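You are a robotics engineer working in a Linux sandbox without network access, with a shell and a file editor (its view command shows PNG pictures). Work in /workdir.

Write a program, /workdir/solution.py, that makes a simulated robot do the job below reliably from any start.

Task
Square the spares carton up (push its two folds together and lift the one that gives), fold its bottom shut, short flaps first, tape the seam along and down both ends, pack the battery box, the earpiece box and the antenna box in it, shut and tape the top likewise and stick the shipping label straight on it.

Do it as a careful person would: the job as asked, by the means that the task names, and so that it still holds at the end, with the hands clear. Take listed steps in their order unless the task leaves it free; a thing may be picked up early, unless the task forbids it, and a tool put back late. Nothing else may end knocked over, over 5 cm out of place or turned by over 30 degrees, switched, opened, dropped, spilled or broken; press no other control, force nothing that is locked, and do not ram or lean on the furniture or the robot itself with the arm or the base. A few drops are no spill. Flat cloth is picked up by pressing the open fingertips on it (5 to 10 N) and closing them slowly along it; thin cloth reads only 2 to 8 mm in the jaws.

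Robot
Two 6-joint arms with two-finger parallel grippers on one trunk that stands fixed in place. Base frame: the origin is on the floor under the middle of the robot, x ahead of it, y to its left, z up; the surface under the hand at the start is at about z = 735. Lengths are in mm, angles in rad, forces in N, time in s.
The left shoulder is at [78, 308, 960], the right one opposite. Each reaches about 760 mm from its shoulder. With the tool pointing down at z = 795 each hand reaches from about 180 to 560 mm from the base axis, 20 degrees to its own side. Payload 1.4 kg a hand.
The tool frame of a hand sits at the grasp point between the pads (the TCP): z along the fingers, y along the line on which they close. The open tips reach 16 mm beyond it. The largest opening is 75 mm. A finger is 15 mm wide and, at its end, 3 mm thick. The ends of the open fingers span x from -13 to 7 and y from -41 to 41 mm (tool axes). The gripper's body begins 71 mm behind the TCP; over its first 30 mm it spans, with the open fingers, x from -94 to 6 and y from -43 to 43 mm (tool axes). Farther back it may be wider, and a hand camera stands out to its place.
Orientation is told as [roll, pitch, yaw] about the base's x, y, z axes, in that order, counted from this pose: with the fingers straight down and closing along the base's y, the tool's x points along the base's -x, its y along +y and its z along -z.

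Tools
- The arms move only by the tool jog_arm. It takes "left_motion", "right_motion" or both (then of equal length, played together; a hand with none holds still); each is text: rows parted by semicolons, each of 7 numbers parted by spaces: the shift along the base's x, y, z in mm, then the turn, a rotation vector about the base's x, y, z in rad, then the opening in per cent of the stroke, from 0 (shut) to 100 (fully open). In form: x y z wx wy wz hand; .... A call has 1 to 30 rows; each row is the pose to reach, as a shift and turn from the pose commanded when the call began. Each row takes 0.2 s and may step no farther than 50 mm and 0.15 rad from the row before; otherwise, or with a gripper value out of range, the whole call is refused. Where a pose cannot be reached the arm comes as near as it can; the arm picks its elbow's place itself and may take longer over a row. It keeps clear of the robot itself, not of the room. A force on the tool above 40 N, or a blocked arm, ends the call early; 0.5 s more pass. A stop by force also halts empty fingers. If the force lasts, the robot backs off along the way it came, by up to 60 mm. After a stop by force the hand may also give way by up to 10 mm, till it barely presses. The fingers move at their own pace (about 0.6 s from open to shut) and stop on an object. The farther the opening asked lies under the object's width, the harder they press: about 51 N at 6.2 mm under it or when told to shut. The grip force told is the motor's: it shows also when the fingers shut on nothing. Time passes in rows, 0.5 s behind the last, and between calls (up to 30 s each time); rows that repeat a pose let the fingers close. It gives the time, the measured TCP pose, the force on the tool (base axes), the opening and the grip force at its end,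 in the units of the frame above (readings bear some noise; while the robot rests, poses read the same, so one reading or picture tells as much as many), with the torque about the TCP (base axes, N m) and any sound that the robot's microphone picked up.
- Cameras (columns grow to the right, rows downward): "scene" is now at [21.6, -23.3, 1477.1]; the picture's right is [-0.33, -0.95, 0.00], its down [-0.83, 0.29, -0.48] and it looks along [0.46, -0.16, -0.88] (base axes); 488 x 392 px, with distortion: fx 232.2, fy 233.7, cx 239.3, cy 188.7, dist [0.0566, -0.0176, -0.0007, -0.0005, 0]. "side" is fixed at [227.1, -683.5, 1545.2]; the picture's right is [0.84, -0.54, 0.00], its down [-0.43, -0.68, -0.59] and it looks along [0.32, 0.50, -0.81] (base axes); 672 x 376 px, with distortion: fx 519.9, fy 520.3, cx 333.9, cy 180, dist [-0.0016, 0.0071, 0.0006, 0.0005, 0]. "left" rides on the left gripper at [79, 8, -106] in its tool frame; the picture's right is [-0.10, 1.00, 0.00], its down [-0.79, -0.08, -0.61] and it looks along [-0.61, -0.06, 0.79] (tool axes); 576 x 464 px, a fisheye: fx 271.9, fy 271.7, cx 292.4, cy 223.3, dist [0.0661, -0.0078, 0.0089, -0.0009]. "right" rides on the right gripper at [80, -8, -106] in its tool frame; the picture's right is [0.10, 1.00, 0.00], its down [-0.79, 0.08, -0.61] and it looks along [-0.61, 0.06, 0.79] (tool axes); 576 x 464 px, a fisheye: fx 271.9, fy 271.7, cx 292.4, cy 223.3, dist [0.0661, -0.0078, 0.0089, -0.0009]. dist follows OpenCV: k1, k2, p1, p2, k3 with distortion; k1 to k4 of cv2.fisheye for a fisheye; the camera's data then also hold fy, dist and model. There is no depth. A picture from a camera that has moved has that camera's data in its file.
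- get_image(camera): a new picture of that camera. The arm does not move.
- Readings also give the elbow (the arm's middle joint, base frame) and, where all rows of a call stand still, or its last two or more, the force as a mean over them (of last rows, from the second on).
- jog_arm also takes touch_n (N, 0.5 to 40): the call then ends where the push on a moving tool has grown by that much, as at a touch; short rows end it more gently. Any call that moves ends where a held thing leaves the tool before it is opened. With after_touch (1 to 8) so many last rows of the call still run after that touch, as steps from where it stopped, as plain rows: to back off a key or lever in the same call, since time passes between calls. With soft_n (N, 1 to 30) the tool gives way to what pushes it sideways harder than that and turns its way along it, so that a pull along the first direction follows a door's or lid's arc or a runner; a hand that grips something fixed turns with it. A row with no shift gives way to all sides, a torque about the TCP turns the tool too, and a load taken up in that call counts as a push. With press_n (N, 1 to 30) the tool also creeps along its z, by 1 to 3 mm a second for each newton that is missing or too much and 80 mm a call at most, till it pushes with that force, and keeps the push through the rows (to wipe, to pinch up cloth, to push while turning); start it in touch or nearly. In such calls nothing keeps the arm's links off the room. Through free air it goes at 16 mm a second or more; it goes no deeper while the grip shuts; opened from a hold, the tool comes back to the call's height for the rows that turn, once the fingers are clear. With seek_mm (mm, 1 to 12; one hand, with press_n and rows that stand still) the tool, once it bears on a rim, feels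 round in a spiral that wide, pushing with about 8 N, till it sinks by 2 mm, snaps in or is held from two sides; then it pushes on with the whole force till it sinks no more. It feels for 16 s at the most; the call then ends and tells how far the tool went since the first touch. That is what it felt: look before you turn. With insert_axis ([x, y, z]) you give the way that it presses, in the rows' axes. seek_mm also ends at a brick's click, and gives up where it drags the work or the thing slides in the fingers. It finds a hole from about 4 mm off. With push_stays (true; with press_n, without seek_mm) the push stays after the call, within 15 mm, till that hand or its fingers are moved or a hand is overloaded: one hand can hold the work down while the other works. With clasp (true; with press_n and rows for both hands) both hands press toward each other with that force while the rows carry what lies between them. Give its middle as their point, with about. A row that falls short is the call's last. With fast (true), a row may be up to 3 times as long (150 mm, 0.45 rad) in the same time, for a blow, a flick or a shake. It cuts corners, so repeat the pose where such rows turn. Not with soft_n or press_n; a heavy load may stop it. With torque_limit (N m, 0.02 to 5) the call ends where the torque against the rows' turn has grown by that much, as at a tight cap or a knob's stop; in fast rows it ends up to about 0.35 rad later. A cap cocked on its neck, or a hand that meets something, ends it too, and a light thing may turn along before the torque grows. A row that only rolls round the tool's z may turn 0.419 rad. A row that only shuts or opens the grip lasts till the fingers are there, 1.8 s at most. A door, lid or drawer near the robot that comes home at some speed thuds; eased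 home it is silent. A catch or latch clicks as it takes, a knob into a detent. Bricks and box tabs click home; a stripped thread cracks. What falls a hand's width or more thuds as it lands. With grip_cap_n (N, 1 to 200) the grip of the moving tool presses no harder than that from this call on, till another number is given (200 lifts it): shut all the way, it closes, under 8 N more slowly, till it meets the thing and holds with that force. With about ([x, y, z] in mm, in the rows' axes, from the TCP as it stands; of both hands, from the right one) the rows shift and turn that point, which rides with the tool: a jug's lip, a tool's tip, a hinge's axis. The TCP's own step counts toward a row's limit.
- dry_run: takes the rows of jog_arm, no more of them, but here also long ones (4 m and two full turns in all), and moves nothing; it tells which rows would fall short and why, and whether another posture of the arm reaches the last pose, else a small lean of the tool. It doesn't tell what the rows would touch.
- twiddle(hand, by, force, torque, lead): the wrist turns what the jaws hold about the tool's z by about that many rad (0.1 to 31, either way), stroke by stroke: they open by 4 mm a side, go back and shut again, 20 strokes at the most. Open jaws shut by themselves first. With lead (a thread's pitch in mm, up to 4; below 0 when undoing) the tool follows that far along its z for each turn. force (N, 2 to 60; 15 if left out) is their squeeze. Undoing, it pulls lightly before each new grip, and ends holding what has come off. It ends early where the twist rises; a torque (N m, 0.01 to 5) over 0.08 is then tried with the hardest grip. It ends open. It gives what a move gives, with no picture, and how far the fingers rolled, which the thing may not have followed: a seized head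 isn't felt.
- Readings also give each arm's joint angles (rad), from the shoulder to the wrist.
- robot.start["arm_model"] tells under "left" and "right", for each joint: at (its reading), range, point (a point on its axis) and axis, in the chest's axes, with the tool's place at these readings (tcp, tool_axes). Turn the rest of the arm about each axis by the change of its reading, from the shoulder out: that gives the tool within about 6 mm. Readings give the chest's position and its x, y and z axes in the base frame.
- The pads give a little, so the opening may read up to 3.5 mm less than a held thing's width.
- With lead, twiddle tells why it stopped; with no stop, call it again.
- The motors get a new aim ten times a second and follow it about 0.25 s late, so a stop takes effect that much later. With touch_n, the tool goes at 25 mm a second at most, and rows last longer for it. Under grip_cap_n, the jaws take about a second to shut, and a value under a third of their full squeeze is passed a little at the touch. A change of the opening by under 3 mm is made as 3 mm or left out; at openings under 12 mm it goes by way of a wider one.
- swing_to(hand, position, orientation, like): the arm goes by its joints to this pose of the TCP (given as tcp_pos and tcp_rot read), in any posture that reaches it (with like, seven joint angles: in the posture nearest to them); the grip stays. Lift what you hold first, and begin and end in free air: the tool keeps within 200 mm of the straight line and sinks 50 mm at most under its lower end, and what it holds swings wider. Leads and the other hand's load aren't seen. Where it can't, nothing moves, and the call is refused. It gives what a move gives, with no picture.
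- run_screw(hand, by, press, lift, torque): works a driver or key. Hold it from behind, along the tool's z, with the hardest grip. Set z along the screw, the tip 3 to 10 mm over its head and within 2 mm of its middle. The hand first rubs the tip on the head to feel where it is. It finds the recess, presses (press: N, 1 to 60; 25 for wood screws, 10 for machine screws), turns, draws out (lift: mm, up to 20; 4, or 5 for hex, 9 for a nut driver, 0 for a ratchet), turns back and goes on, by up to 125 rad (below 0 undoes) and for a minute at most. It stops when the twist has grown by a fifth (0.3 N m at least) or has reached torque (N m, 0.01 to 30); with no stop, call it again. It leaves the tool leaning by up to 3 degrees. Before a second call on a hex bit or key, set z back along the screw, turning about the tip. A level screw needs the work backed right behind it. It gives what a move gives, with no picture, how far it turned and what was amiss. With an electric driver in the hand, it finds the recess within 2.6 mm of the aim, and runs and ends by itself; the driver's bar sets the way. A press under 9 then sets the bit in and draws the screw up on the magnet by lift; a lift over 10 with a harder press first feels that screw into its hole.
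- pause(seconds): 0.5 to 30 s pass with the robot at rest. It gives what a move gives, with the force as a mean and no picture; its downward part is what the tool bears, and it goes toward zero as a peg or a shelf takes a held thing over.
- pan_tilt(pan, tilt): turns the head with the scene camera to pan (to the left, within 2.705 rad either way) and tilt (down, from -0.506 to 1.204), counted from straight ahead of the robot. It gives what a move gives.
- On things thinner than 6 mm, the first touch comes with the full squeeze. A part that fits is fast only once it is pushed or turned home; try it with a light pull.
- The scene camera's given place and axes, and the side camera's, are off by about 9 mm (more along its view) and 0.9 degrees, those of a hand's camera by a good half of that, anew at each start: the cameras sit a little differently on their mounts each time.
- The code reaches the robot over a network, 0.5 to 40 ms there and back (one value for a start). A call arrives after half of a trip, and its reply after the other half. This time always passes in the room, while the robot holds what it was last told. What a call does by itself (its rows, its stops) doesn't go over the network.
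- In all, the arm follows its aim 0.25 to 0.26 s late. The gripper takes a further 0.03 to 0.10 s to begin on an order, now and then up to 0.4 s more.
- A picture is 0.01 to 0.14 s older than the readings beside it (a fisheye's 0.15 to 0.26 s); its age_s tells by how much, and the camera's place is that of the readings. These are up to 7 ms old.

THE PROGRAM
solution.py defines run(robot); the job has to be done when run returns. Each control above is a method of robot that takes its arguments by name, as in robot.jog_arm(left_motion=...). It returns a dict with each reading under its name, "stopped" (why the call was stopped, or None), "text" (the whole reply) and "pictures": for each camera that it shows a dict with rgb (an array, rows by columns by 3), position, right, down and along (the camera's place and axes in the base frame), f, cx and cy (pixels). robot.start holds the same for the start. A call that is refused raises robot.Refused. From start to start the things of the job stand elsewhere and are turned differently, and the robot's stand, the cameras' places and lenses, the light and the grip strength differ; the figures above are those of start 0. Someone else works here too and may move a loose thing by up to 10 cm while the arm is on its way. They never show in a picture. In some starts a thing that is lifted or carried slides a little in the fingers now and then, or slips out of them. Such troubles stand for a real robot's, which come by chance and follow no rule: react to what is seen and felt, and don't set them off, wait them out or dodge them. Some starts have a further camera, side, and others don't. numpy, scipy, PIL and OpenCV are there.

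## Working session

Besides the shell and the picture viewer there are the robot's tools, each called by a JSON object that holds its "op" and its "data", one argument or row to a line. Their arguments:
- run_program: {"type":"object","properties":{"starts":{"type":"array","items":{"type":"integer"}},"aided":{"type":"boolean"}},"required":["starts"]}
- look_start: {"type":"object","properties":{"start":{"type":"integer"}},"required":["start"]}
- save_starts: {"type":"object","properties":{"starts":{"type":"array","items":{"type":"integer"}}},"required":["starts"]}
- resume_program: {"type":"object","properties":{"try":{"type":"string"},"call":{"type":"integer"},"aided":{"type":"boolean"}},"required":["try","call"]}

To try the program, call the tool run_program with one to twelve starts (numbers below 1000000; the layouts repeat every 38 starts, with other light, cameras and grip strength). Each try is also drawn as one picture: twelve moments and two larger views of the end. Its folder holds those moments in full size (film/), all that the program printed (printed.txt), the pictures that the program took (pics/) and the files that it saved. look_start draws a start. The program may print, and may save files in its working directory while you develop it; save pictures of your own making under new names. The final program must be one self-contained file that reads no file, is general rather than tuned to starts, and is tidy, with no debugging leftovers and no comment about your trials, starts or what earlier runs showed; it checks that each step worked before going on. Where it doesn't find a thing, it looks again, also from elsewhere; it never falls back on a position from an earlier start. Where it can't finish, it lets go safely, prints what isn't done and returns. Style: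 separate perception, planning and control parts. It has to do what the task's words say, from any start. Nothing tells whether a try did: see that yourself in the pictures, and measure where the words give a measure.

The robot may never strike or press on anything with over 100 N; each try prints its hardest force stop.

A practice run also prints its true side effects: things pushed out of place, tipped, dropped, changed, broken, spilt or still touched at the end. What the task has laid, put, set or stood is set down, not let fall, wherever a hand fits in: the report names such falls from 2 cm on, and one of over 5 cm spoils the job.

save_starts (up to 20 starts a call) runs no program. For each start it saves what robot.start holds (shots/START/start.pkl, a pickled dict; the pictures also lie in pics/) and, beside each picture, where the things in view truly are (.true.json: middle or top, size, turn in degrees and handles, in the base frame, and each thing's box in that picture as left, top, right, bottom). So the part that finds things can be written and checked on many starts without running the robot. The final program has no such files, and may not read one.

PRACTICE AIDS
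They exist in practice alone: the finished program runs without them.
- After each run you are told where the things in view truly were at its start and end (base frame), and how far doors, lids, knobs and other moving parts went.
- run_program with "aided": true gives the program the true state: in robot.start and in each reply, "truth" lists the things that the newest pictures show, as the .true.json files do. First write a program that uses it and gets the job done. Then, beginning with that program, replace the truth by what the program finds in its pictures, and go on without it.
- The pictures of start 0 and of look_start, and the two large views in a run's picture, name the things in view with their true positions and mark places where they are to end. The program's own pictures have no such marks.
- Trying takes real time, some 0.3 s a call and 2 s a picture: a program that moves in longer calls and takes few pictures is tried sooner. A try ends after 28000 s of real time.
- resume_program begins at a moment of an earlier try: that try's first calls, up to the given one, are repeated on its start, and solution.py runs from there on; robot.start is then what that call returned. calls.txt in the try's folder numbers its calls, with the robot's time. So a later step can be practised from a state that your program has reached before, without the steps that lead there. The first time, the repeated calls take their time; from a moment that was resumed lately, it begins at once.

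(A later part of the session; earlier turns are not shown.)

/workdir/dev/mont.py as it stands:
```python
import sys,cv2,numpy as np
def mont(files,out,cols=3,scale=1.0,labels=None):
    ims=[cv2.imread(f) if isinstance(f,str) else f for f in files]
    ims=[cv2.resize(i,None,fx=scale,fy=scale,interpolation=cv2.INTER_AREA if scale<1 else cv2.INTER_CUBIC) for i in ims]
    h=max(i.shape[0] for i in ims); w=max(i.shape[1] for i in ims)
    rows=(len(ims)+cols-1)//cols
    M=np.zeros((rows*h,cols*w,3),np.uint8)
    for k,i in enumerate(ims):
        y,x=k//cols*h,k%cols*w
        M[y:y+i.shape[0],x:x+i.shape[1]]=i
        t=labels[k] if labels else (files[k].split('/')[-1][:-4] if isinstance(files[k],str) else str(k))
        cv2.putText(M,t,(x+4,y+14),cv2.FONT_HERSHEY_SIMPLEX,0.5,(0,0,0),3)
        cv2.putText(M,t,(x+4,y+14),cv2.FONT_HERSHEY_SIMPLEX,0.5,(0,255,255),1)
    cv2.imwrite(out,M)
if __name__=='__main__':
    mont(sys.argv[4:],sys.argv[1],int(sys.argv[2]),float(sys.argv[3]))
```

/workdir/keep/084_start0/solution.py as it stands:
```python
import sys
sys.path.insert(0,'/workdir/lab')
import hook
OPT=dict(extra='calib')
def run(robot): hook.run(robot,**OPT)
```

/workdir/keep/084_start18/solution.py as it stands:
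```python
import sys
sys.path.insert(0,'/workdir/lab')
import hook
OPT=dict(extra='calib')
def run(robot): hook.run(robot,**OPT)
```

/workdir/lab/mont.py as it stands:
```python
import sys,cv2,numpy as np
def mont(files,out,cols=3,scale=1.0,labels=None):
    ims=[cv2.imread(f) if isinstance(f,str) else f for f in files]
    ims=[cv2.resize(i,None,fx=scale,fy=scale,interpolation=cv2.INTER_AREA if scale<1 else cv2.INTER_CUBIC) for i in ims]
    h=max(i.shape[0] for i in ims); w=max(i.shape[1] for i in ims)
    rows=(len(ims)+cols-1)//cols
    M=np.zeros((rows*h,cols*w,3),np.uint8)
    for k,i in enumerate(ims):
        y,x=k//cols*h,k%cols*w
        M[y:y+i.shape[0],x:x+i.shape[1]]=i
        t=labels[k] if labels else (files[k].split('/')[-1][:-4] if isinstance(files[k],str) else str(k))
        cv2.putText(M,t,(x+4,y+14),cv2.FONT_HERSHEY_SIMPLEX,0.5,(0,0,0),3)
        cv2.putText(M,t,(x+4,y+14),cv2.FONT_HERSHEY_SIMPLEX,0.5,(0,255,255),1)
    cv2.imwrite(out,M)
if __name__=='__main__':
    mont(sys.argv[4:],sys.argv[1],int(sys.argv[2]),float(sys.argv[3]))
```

View /workdir/tmp/far_top.png

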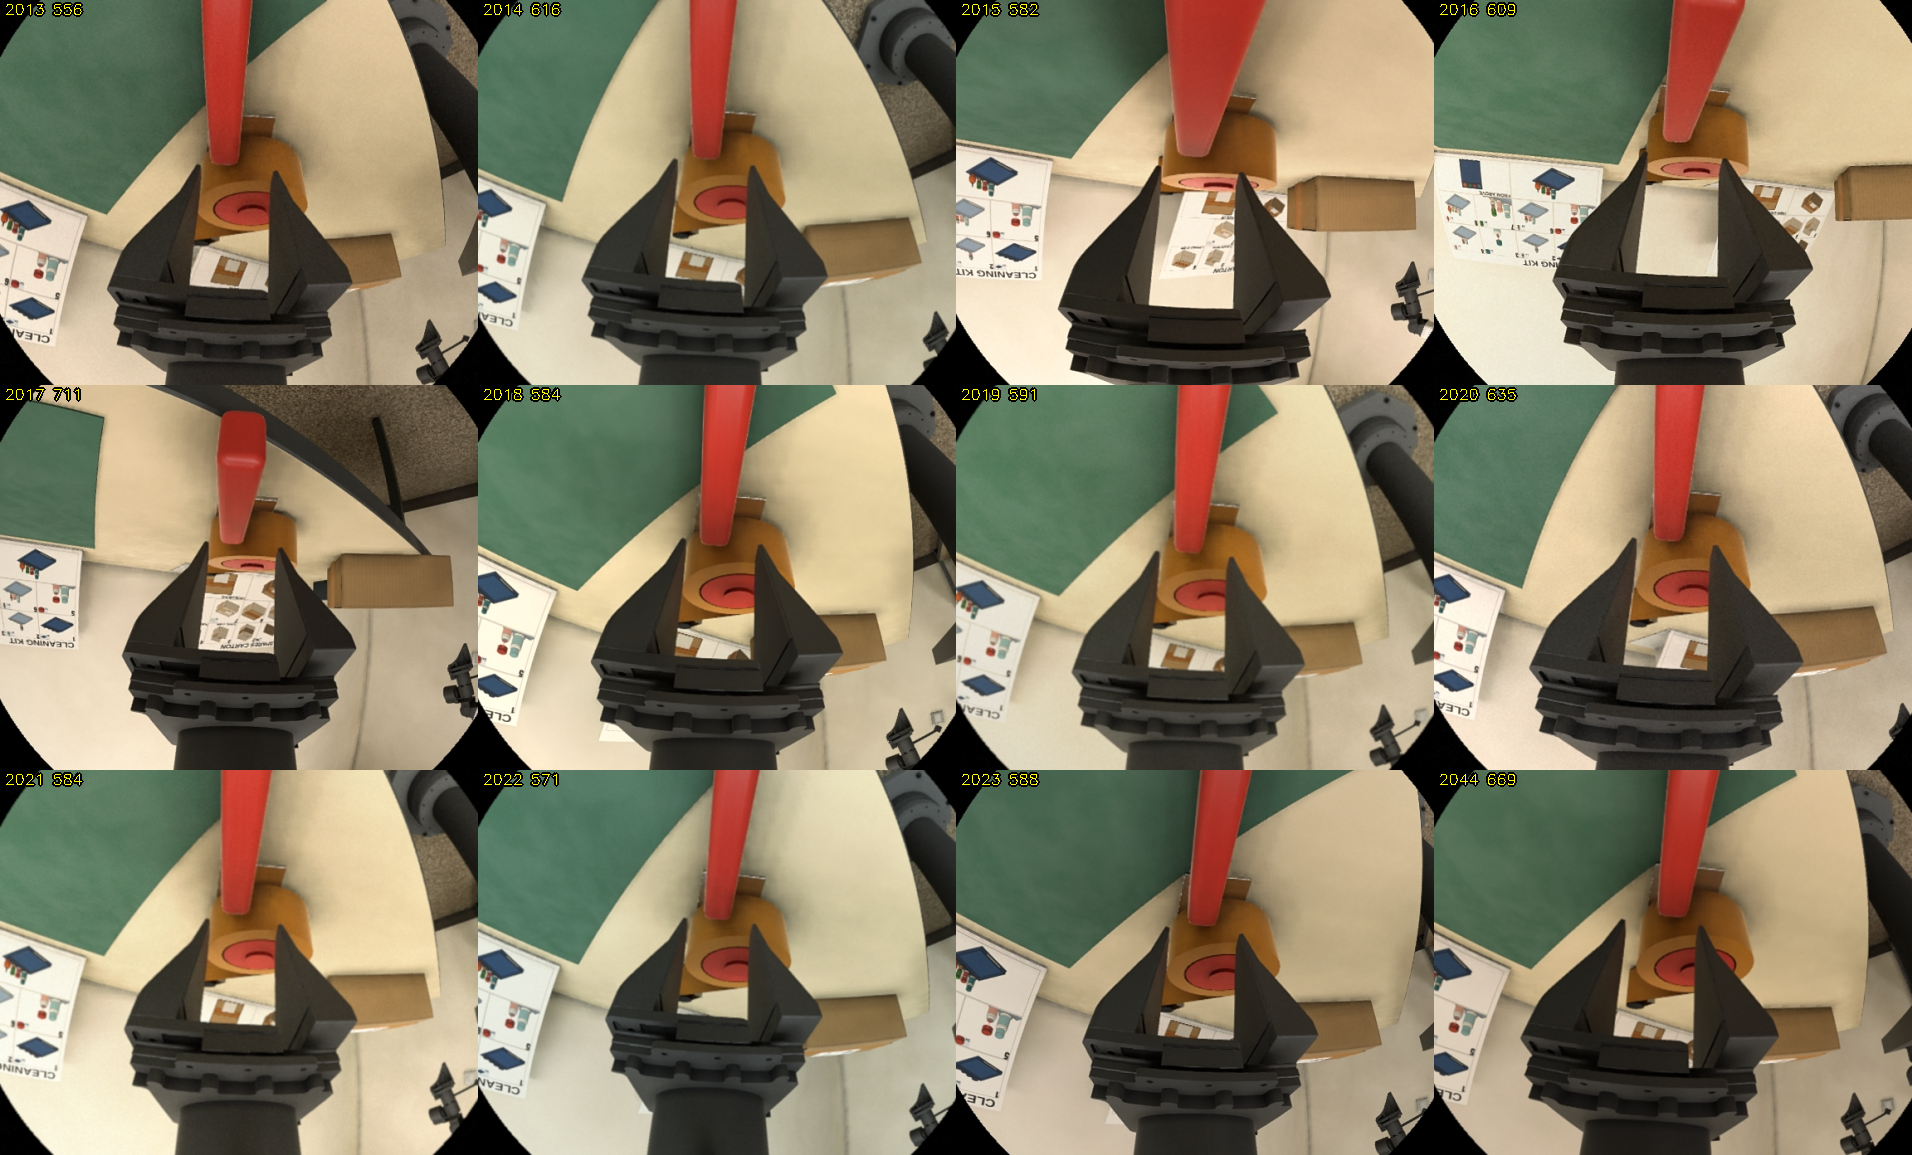

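```bash
cd /workdir && export OMP_NUM_THREADS=1 PYTHONPATH=$PYTHONPATH:lab:tmp && cat lab/tapes.py | head -60; grep -n "^def \|^class \|    def " solution.py | sed -n '1,400p' | tail -130
```

```text
"""tapes.py RUN..: one line per taping: carton slide in climb / descend, true roller places"""
from vv import *
for run in sys.argv[1:]:
  for d in sorted(glob.glob('/workdir/runs/%03d_start*'%int(run))):
    K=None; o=None; prev=None
    for l in open(d+'/log.txt'):
        m=re.search(r'\| (-?\d+) (-?\d+) (-?[\d.]+) [BU] ',l)
        if m and l[0]=='#': K=np.array([float(x) for x in m.groups()]); rim=m[0][-2]
        if l[0]=='#': n=l.split()[0]; ph=re.search(r'move<(\w+)',l); ph=ph and ph[1]
        if 'ROLLER' in l: o=dict(n=n,K0=K,rim=rim,up=[],top=[],dn=[],K1=K,snap='')
        m=re.search(r'aim \[(.*?)\] read \[(.*?)\] F \[(.*?)\] true \[(.*?)\]',l)
        if m and o:
            a,r,F,t=(np.array(x.split(),float) for x in m.groups())
            if len(a)>3 and a[3]<-3: o['up'].append('%d/%d'%(t[1],t[2]))
            if len(a)>4 and a[4]>6: o['top'].append(t[1]); o['K1']=K
            if len(a)>3 and a[3]>3: o['dn'].append('%d/%d'%(t[1],t[2]))
            if 'snap' in l: o['snap']+=' snap%d'%a[2]
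        if o and (l.startswith('==') or l.startswith('!!')):
            f=lambda a,b:'%dmm %d°'%(norm((a-b)[:2]),(a-b)[2])
            print(d[14:].replace('_start','/'),o['n'],o['rim'],'climb',f(o['K1'],o['K0']),*o['up'][:5],'| top %d..%d'%(min(o['top'],default=0),max(o['top'],default=0)),'| down',f(K,o['K1']),*o['dn'][:4],o['snap'],l[:30].strip() if l[0]=='!' else ''); o=None
1918:class Arms:
1921:    def __init__(self, robot):
1928:    def accept(self, hand, grip):
1932:    def reading(self, hand):
1936:    def pose(self, hand):
1939:    def point(self, hand, in_tool=TIP * EZ):
1943:    def joints(self, hand):
1946:    def width(self, hand):
1949:    def force(self, hand):
1958:    def tool(self, hand, grip=None):
1961:    def balls(self, hands, extra):
1966:    def obstacles(self, *without):
1969:    def around(self, hand, *without):
1973:    def command(self, hand, aim):
1984:    def call(self, control, **arguments):
1991:    def pause(self, seconds):
1994:    def play(self, aims, **options):
2001:    def bridged(self, rows):
2011:    def send(self, rows, options):
2016:        def text(hand, pose, aim):
2042:    def go(self, step=25.0, turn=0.1, rise=4.0, cap=None, **hands):
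2055:    def jaws(self, hand, *grips, cap=None):
2058:    def travel(self, hand, goal, step=45.0, turn=0.14):
2075:    def rest(self, hands=HANDS, wide=False):
2077:        def room_of(hand):
2091:    def at_rest(self, hand):
2094:    def relax(self):
2100:    def release(self, hand):
2106:    def draw_back(self, hand):
2124:class Eyes:
2127:    def __init__(self, robot, arms):
2131:    def picture(self, gaze=GAZES[0]):
2138:    def hand_picture(self, hand):
2144:    def develop(self, camera, data, arms):
2151:    def search(self, finder, hands=HANDS):
2161:    def look_at(self, hand, point, outward, distance, aside=0.4):
2167:    def find(self, name, finder):
2170:    def note(self, name, thing):
2177:    def calibrate_head(self):
2184:    def calibrate_arm(self, hand, see_flat):
2199:    def confirm(self, name, hand=None):
2217:def succeeds(action):
2226:class Job:
2229:    def __init__(self, robot):
2238:    def plan(self):
2253:    def repeat(self, step, turns):
2264:    def let_go(self):
2270:    def free(self, hand):
2278:    def stand_clear(self):
2283:    def carton(self):
2287:    def table(self):
2292:    def survey(self):
2308:    def see_feeder(self):
2312:    def see_gun(self):
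2316:    def see_flat(self):
2320:    def see_box(self, name):
2322:        def finder(picture):
2332:    def see_boxes(self):
2335:    def see_carton(self, *guesses, turn=20):
2339:    def see_lying(self):
2344:    def see_standing(self):
2351:    def drag(self, ways, name, force):
2353:        def aims(stations, down, onward=0.0):
2373:    def drag_carton(self, spot):
2377:    def park_box(self, keep_out):
2385:    def slide_box(self, box, goal):
2397:    def grip_box(self, box, way):
2406:    def check_box(self, box, slack=4):
2410:    def pinch(self, way):
2417:    def check_pinch(self):
2421:    def unpinch(self):
2426:    def tow(self, spot):
2435:    def take_gun(self, way):
2448:    def check_gun(self):
2452:    def put_gun(self, spot):
2459:    def put_gun_back(self):
2468:    def move_gun(self, spot, leeway=18):
2483:    def square_up(self):
2505:    def raise_wall(self, tube):
2517:    def meet_folds(self, tube, angle, force, lag, lean):
2522:        def move(left_out, up, left_down, right_out, right_down, push=0.0):
2542:    def push_folds(self, tube, angle, force, lag, lean):
2547:    def check_folds(self, tube, angle):
2551:    def overfold(self, tube):
2564:    def stand_up(self):
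2589:    def fold_shut(self):
2608:    def lies_flat(self, side):
2613:    def splay(self, side):
2624:    def fold_short_flap(self, side, way):
2641:    def overfold_flap(self, side, way):
2655:    def fold_long_flaps(self):
2661:    def fold_long_flap(self, side):
2684:    def hold_short_flap(self, folding):
2693:    def tape(self):
2714:    def is_taped(self):
2724:    def hold_seam(self):
2738:    def turn_over(self):
2753:    def roll(self, blocks):
2755:        def aims(stations, force):
2759:        def apart(i, out, back):
2780:    def pack(self):
2796:    def take_box(self, box, way):
2812:    def put_box_back(self):
2825:    def put_box(self, box, carton):
2827:        def aims(*stations):
2830:        def along():
2856:    def spread(self):
2864:    def look_inside(self, carton):
2871:    def label(self):
2886:    def peel_label(self, way, onward):
2899:    def lay_label(self, laying):
2910:    def dab(self, point):
2917:    def press_label(self, label):
2927:class Taping:
2935:    def __init__(self, job, aside):
2940:    def place(self, along, up, lean, push=0.0, down=0.0):
2944:    def aim(self, along, up, lean, push=0.0, down=0.0):
2950:    def roller(self):
2953:    def move(self, *stations, step=8):
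2962:    def miss(self, station):
2965:    def check(self, station):
2969:    def sight(self):
2981:    def see_seam(self):
2984:    def settle(self, *stations):
2994:    def climb(self):
3004:    def land(self):
3017:    def cross(self, *places):
3023:    def descend(self):
3040:    def run(self):
3059:def run(robot):
```

View /workdir/tmp/far_top2.png

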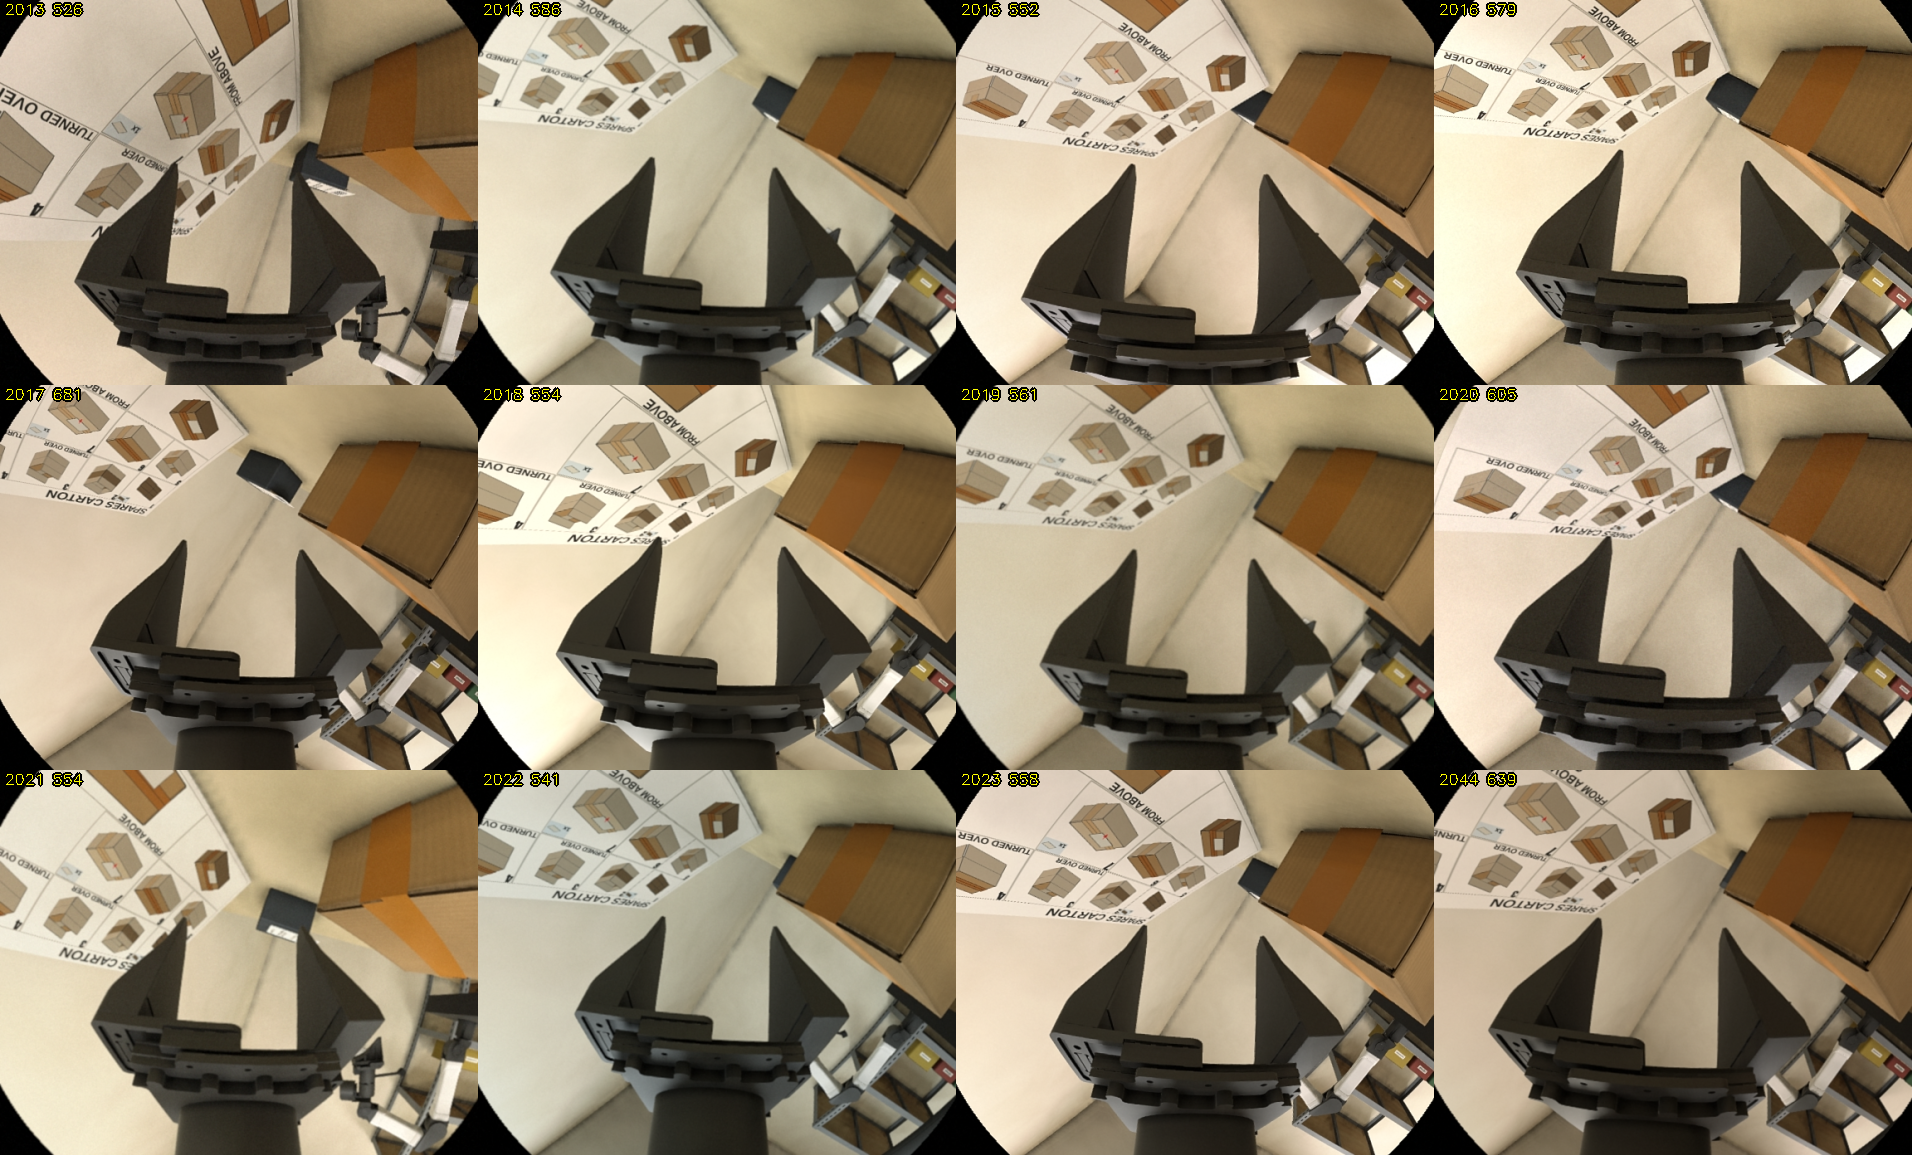

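```bash
cd /workdir && export OMP_NUM_THREADS=1 PYTHONPATH=$PYTHONPATH:lab:tmp && cat > tmp/ends3.py <<'E'
import sys,glob,cv2,numpy as np
from mont import mont
run=sys.argv[1]
N={2013:289,2014:325,2015:316,2016:310,2017:390,2018:307,2019:310,2020:299,2021:297,2022:300,2023:306}
ims=[];lab=[]
for d in sorted(glob.glob(f'runs/{run}_start*')):
    s=int(d.split('start')[-1])
    R=[int(f.split('/')[-1][:3]) for f in sorted(glob.glob(d+'/pics/*_right.png'))]
    n=N.get(s) or [r for r in R if r>270][0]
    if s not in N: print(R)
    S=[f for f in sorted(glob.glob(d+'/pics/*_scene.png')) if int(f.split('/')[-1][:3])<n][-1]
    a=cv2.resize(cv2.imread(S)[70:220,190:350],None,fx=2,fy=2,interpolation=cv2.INTER_CUBIC)
    b=cv2.imread(d+'/pics/%03d_right.png'%n)[0:300,276:576]
    ims.append(np.hstack([a,b]));lab.append(f'{s} {n}')
mont(ims,'tmp/bottoms.png',3,1,lab)
E
python3 tmp/ends3.py 128
```

```text
[0, 45, 48, 50, 53, 55, 58, 60, 62, 65, 67, 79, 252, 311, 502, 513, 571, 583, 639, 669]
```

View /workdir/tmp/bottoms.png

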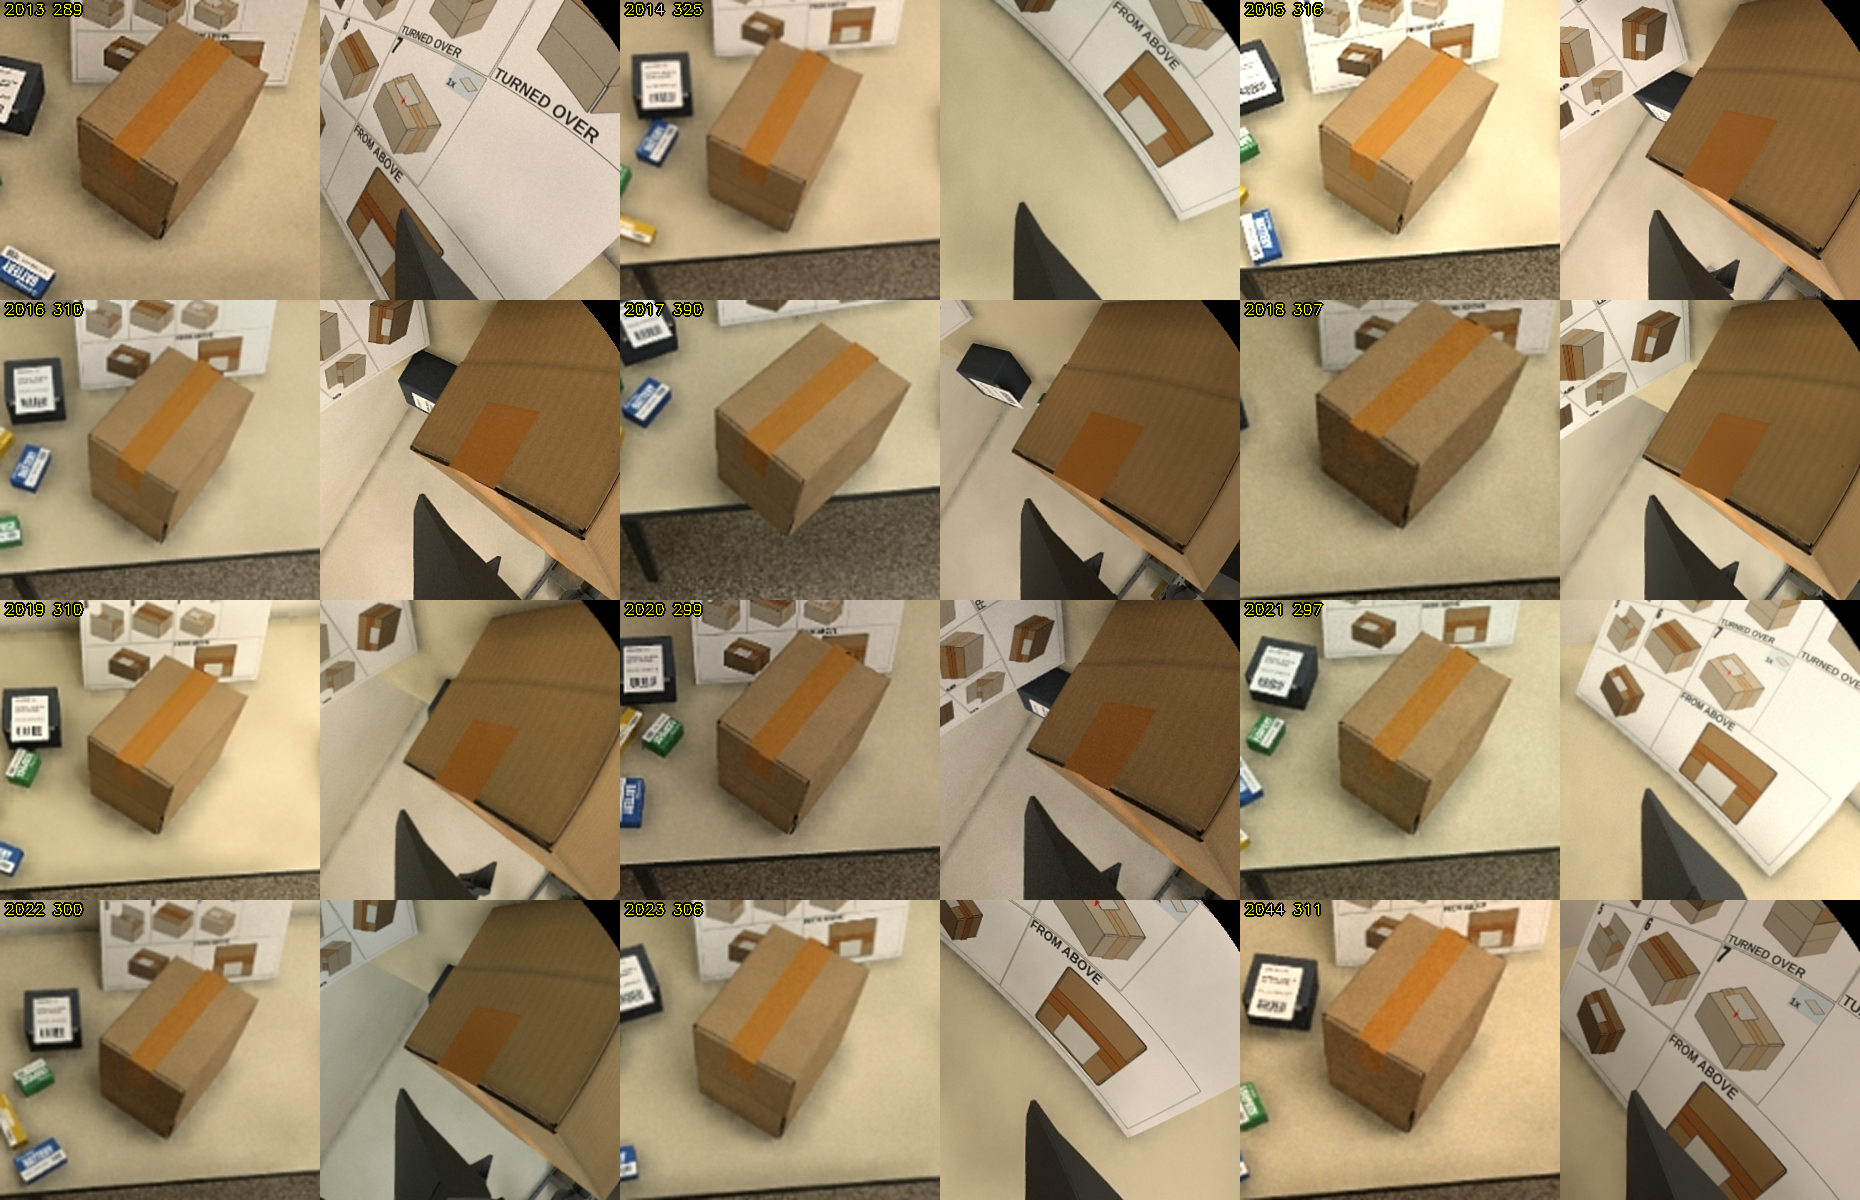

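{"op": "run_program", "data": {
  "starts": [3012,3013,3014,3015,3016,3017,3018,3019,3020,3021,3022,3023]
}}

```text
start 3012: the program ran to its end; ended at 1111 s after 560 calls; force stops 0; side effects: none; picture: runs/129_start3012/film.png
truly, at the start (base frame, mm): spares carton middle [500.0, -145.0, 737.0], turned -90.0 degrees; battery box middle [395.0, 60.0, 749.0], turned 0.0 degrees; spares carton inside top [455.0, -145.0, 823.0], turned -90.0 degrees; earpiece box middle [520.0, 89.0, 751.0], turned 39.0 degrees; antenna box middle [380.0, 157.0, 748.0], turned -27.0 degrees; shipping label middle [650.0, 100.0, 810.0], turned -90.0 degrees; spares carton left bottom flap middle [410.0, -110.0, 744.0], turned to 0.0 degrees (shut 90.0, open 0.0); spares carton front bottom flap middle [406.0, -145.0, 737.0], turned to 0.0 degrees (shut 90.0, open 0.0); spares carton back bottom flap middle [406.0, -315.0, 747.0], turned to 0.0 degrees (shut 90.0, open 0.0); spares carton left wall middle [500.0, -110.0, 744.0], turned to 2.0 degrees (shut 90.0, open 0.0); spares carton right bottom flap middle [410.0, -350.0, 740.0], turned to -0.0 degrees (shut 90.0, open 0.0); spares carton back wall middle [500.0, -315.0, 747.0], turned to 178.0 degrees (shut 90.0, open 0.0); spares carton right wall middle [500.0, -350.0, 740.0], turned to 2.0 degrees (shut 90.0, open 0.0); spares carton left top flap middle [590.0, -110.0, 744.0], turned to 0.0 degrees (shut 90.0, open 0.0); spares carton front top flap middle [594.0, -145.0, 737.0], turned to 0.0 degrees (shut 90.0, open 0.0); spares carton back top flap middle [594.0, -315.0, 747.0], turned to 0.0 degrees (shut 90.0, open 0.0)
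truly, at the end (base frame, mm): spares carton middle [538.0, -104.0, 787.0], turned -43.0 degrees; battery box middle [444.0, -211.0, 755.0], turned -47.0 degrees; spares carton inside top [478.0, -167.0, 743.0], turned -43.0 degrees; earpiece box middle [534.0, -137.0, 757.0], turned -43.0 degrees; antenna box middle [476.0, -165.0, 755.0], turned -43.0 degrees; shipping label middle [510.0, -133.0, 840.0], turned -134.0 degrees; red tape gun middle [515.0, -568.0, 764.0], turned 11.0 degrees; spares carton back wall middle [415.0, -226.0, 787.0], turned to 88.2 degrees (shut 90.0, open 0.0); spares carton back top flap middle [444.0, -195.0, 838.0], turned to 90.2 degrees (shut 90.0, open 0.0); spares carton right top flap middle [535.0, -218.0, 834.0], turned to 90.3 degrees (shut 90.0, open 0.0)
truly, parts that move: spares carton left bottom flap turns from 90 (shut) to 0 (open) degrees: 0 at the start, -0.5 to 150.7 on the way, 89.7 at the end; spares carton front bottom flap turns from 90 (shut) to 0 (open) degrees: 0 at the start, -0.4 to 90.3 on the way, 90 at the end; spares carton back bottom flap turns from 90 (shut) to 0 (open) degrees: 0 at the start, -9.5 to 90.3 on the way, 90 at the end; spares carton left wall turns from 90 (shut) to 0 (open) degrees: 2 at the start, 2 to 135 on the way, 91.8 at the end; spares carton right bottom flap turns from 90 (shut) to 0 (open) degrees: -0 at the start, -0 to 146 on the way, 89.7 at the end; spares carton back wall turns from 90 (shut) to 0 (open) degrees: 178 at the start, 45 to 178 on the way, 88.2 at the end; spares carton right wall turns from 90 (shut) to 0 (open) degrees: 2 at the start, 2 to 135 on the way, 91.8 at the end; spares carton left top flap turns from 90 (shut) to 0 (open) degrees: 0 at the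 start, 0 to 147.9 on the way, 89.9 at the end

start 3013: the program ran to its end; ended at 1207 s after 588 calls; force stops 0; side effects: none; picture: runs/129_start3013/film.png
truly, at the start (base frame, mm): spares carton middle [474.0, -201.0, 737.0], turned -92.0 degrees; battery box middle [440.0, -18.0, 749.0], turned 174.0 degrees; spares carton inside top [430.0, -199.0, 823.0], turned -92.0 degrees; earpiece box middle [542.0, 96.0, 751.0], turned 19.0 degrees; antenna box middle [455.0, 97.0, 748.0], turned -101.0 degrees; shipping label middle [636.0, 9.0, 810.0], turned -88.0 degrees; spares carton left bottom flap middle [386.0, -162.0, 744.0], turned to 0.0 degrees (shut 90.0, open 0.0); spares carton front bottom flap middle [380.0, -197.0, 737.0], turned to 0.0 degrees (shut 90.0, open 0.0); spares carton back bottom flap middle [373.0, -367.0, 747.0], turned to 0.0 degrees (shut 90.0, open 0.0); spares carton left wall middle [476.0, -166.0, 744.0], turned to 2.0 degrees (shut 90.0, open 0.0); spares carton back wall middle [467.0, -371.0, 747.0], turned to 178.0 degrees (shut 90.0, open 0.0); spares carton left top flap middle [565.0, -170.0, 744.0], turned to 0.0 degrees (shut 90.0, open 0.0); spares carton front top flap middle [568.0, -205.0, 737.0], turned to 0.0 degrees (shut 90.0, open 0.0); spares carton back top flap middle [561.0, -375.0, 747.0], turned to 0.0 degrees (shut 90.0, open 0.0)
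truly, at the end (base frame, mm): spares carton middle [536.0, -127.0, 787.0], turned -42.0 degrees; battery box middle [449.0, -244.0, 755.0], turned 137.0 degrees; spares carton inside top [477.0, -191.0, 743.0], turned -42.0 degrees; earpiece box middle [533.0, -161.0, 757.0], turned -42.0 degrees; antenna box middle [474.0, -196.0, 755.0], turned -41.0 degrees; shipping label middle [517.0, -161.0, 840.0], turned -136.0 degrees; red tape gun middle [569.0, -565.0, 764.0], turned 13.0 degrees; spares carton back wall middle [424.0, -259.0, 787.0], turned to 92.2 degrees (shut 90.0, open 0.0); spares carton back top flap middle [453.0, -227.0, 838.0], turned to 90.3 degrees (shut 90.0, open 0.0); spares carton right top flap middle [537.0, -247.0, 833.0], turned to 91.9 degrees (shut 90.0, open 0.0); spares carton right wall middle [570.0, -275.0, 787.0], turned to 87.8 degrees (shut 90.0, open 0.0); spares carton back bottom flap middle [453.0, -227.0, 737.0], turned to 90.0 degrees (shut 90.0, open 0.0)
truly, parts that move: spares carton left bottom flap turns from 90 (shut) to 0 (open) degrees: 0 at the start, -1 to 146.9 on the way, 89.7 at the end; spares carton front bottom flap turns from 90 (shut) to 0 (open) degrees: 0 at the start, -0.3 to 90.3 on the way, 90 at the end; spares carton back bottom flap turns from 90 (shut) to 0 (open) degrees: 0 at the start, -10.2 to 90.3 on the way, 90 at the end; spares carton left wall turns from 90 (shut) to 0 (open) degrees: 2 at the start, 2 to 135 on the way, 87.8 at the end; spares carton back wall turns from 90 (shut) to 0 (open) degrees: 178 at the start, 45 to 178 on the way, 92.2 at the end; spares carton left top flap turns from 90 (shut) to 0 (open) degrees: 0 at the start, 0 to 146.1 on the way, 90 at the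 end; spares carton front top flap turns from 90 (shut) to 0 (open) degrees: 0 at the start, -2.6 to 90.3 on the way, 90.3 at the end; spares carton back top flap turns from 90 (shut) to 0 (open) degrees: 0 at the start, -1.4 to 90.3 on the way, 90.3 at the end
Trouble: the earpiece box is not between the fingers.

start 3014: the program ran to its end; ended at 1154 s after 586 calls; force stops 0; side effects: none; picture: runs/129_start3014/film.png
truly, at the start (base frame, mm): spares carton middle [461.0, -180.0, 737.0], turned -105.0 degrees; battery box middle [496.0, 35.0, 749.0], turned 48.0 degrees; spares carton inside top [418.0, -168.0, 823.0], turned -105.0 degrees; earpiece box middle [590.0, 124.0, 751.0], turned 93.0 degrees; antenna box middle [365.0, 77.0, 748.0], turned 159.0 degrees; shipping label middle [603.0, 3.0, 810.0], turned -95.0 degrees; spares carton front bottom flap middle [370.0, -156.0, 737.0], turned to 0.0 degrees (shut 90.0, open 0.0); spares carton left bottom flap middle [383.0, -123.0, 744.0], turned to 0.0 degrees (shut 90.0, open 0.0); spares carton back bottom flap middle [327.0, -320.0, 747.0], turned to 0.0 degrees (shut 90.0, open 0.0); spares carton left wall middle [470.0, -146.0, 744.0], turned to 2.0 degrees (shut 90.0, open 0.0); spares carton right bottom flap middle [322.0, -355.0, 740.0], turned to -0.0 degrees (shut 90.0, open 0.0); spares carton back wall middle [418.0, -344.0, 747.0], turned to 178.0 degrees (shut 90.0, open 0.0); spares carton right wall middle [409.0, -378.0, 740.0], turned to 2.0 degrees (shut 90.0, open 0.0); spares carton front top flap middle [552.0, -203.0, 737.0], turned to 0.0 degrees (shut 90.0, open 0.0); spares carton left top flap middle [557.0, -168.0, 744.0], turned to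 0.0 degrees (shut 90.0, open 0.0); spares carton back top flap middle [509.0, -368.0, 747.0], turned to 0.0 degrees (shut 90.0, open 0.0)
truly, at the end (base frame, mm): spares carton middle [527.0, -125.0, 787.0], turned -42.0 degrees; battery box middle [433.0, -234.0, 755.0], turned -46.0 degrees; spares carton inside top [468.0, -190.0, 743.0], turned -42.0 degrees; earpiece box middle [519.0, -155.0, 757.0], turned 138.0 degrees; antenna box middle [463.0, -189.0, 755.0], turned 139.0 degrees; shipping label middle [499.0, -153.0, 840.0], turned -133.0 degrees; red tape gun middle [446.0, -608.0, 764.0], turned 7.0 degrees; spares carton back wall middle [405.0, -250.0, 787.0], turned to 88.0 degrees (shut 90.0, open 0.0); spares carton back top flap middle [434.0, -218.0, 838.0], turned to 90.2 degrees (shut 90.0, open 0.0); spares carton right top flap middle [525.0, -239.0, 834.0], turned to 90.2 degrees (shut 90.0, open 0.0); spares carton right wall middle [556.0, -270.0, 787.0], turned to 92.0 degrees (shut 90.0, open 0.0); spares carton back bottom flap middle [434.0, -218.0, 737.0], turned to 90.0 degrees (shut 90.0, open 0.0)
truly, parts that move: spares carton front bottom flap turns from 90 (shut) to 0 (open) degrees: 0 at the start, -0.8 to 90.3 on the way, 90 at the end; spares carton left bottom flap turns from 90 (shut) to 0 (open) degrees: 0 at the start, -1 to 148.6 on the way, 89.7 at the end; spares carton back bottom flap turns from 90 (shut) to 0 (open) degrees: 0 at the start, -11.6 to 90.3 on the way, 90 at the end; spares carton left wall turns from 90 (shut) to 0 (open) degrees: 2 at the start, 2 to 135 on the way, 92 at the end; spares carton right bottom flap turns from 90 (shut) to 0 (open) degrees: -0 at the start, -0 to 143.5 on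 the way, 89.7 at the end; spares carton back wall turns from 90 (shut) to 0 (open) degrees: 178 at the start, 45 to 178 on the way, 88 at the end; spares carton right wall turns from 90 (shut) to 0 (open) degrees: 2 at the start, 2 to 135 on the way, 92 at the end; spares carton front top flap turns from 90 (shut) to 0 (open) degrees: 0 at the start, -2.8 to 90.3 on the way, 90.3 at the end
Trouble: the tape gun's handle is not between the fingers.

start 3015: the program did not end by itself; ended at 9 s after 12 calls; force stops 0; side effects: none; picture: runs/129_start3015/film.png
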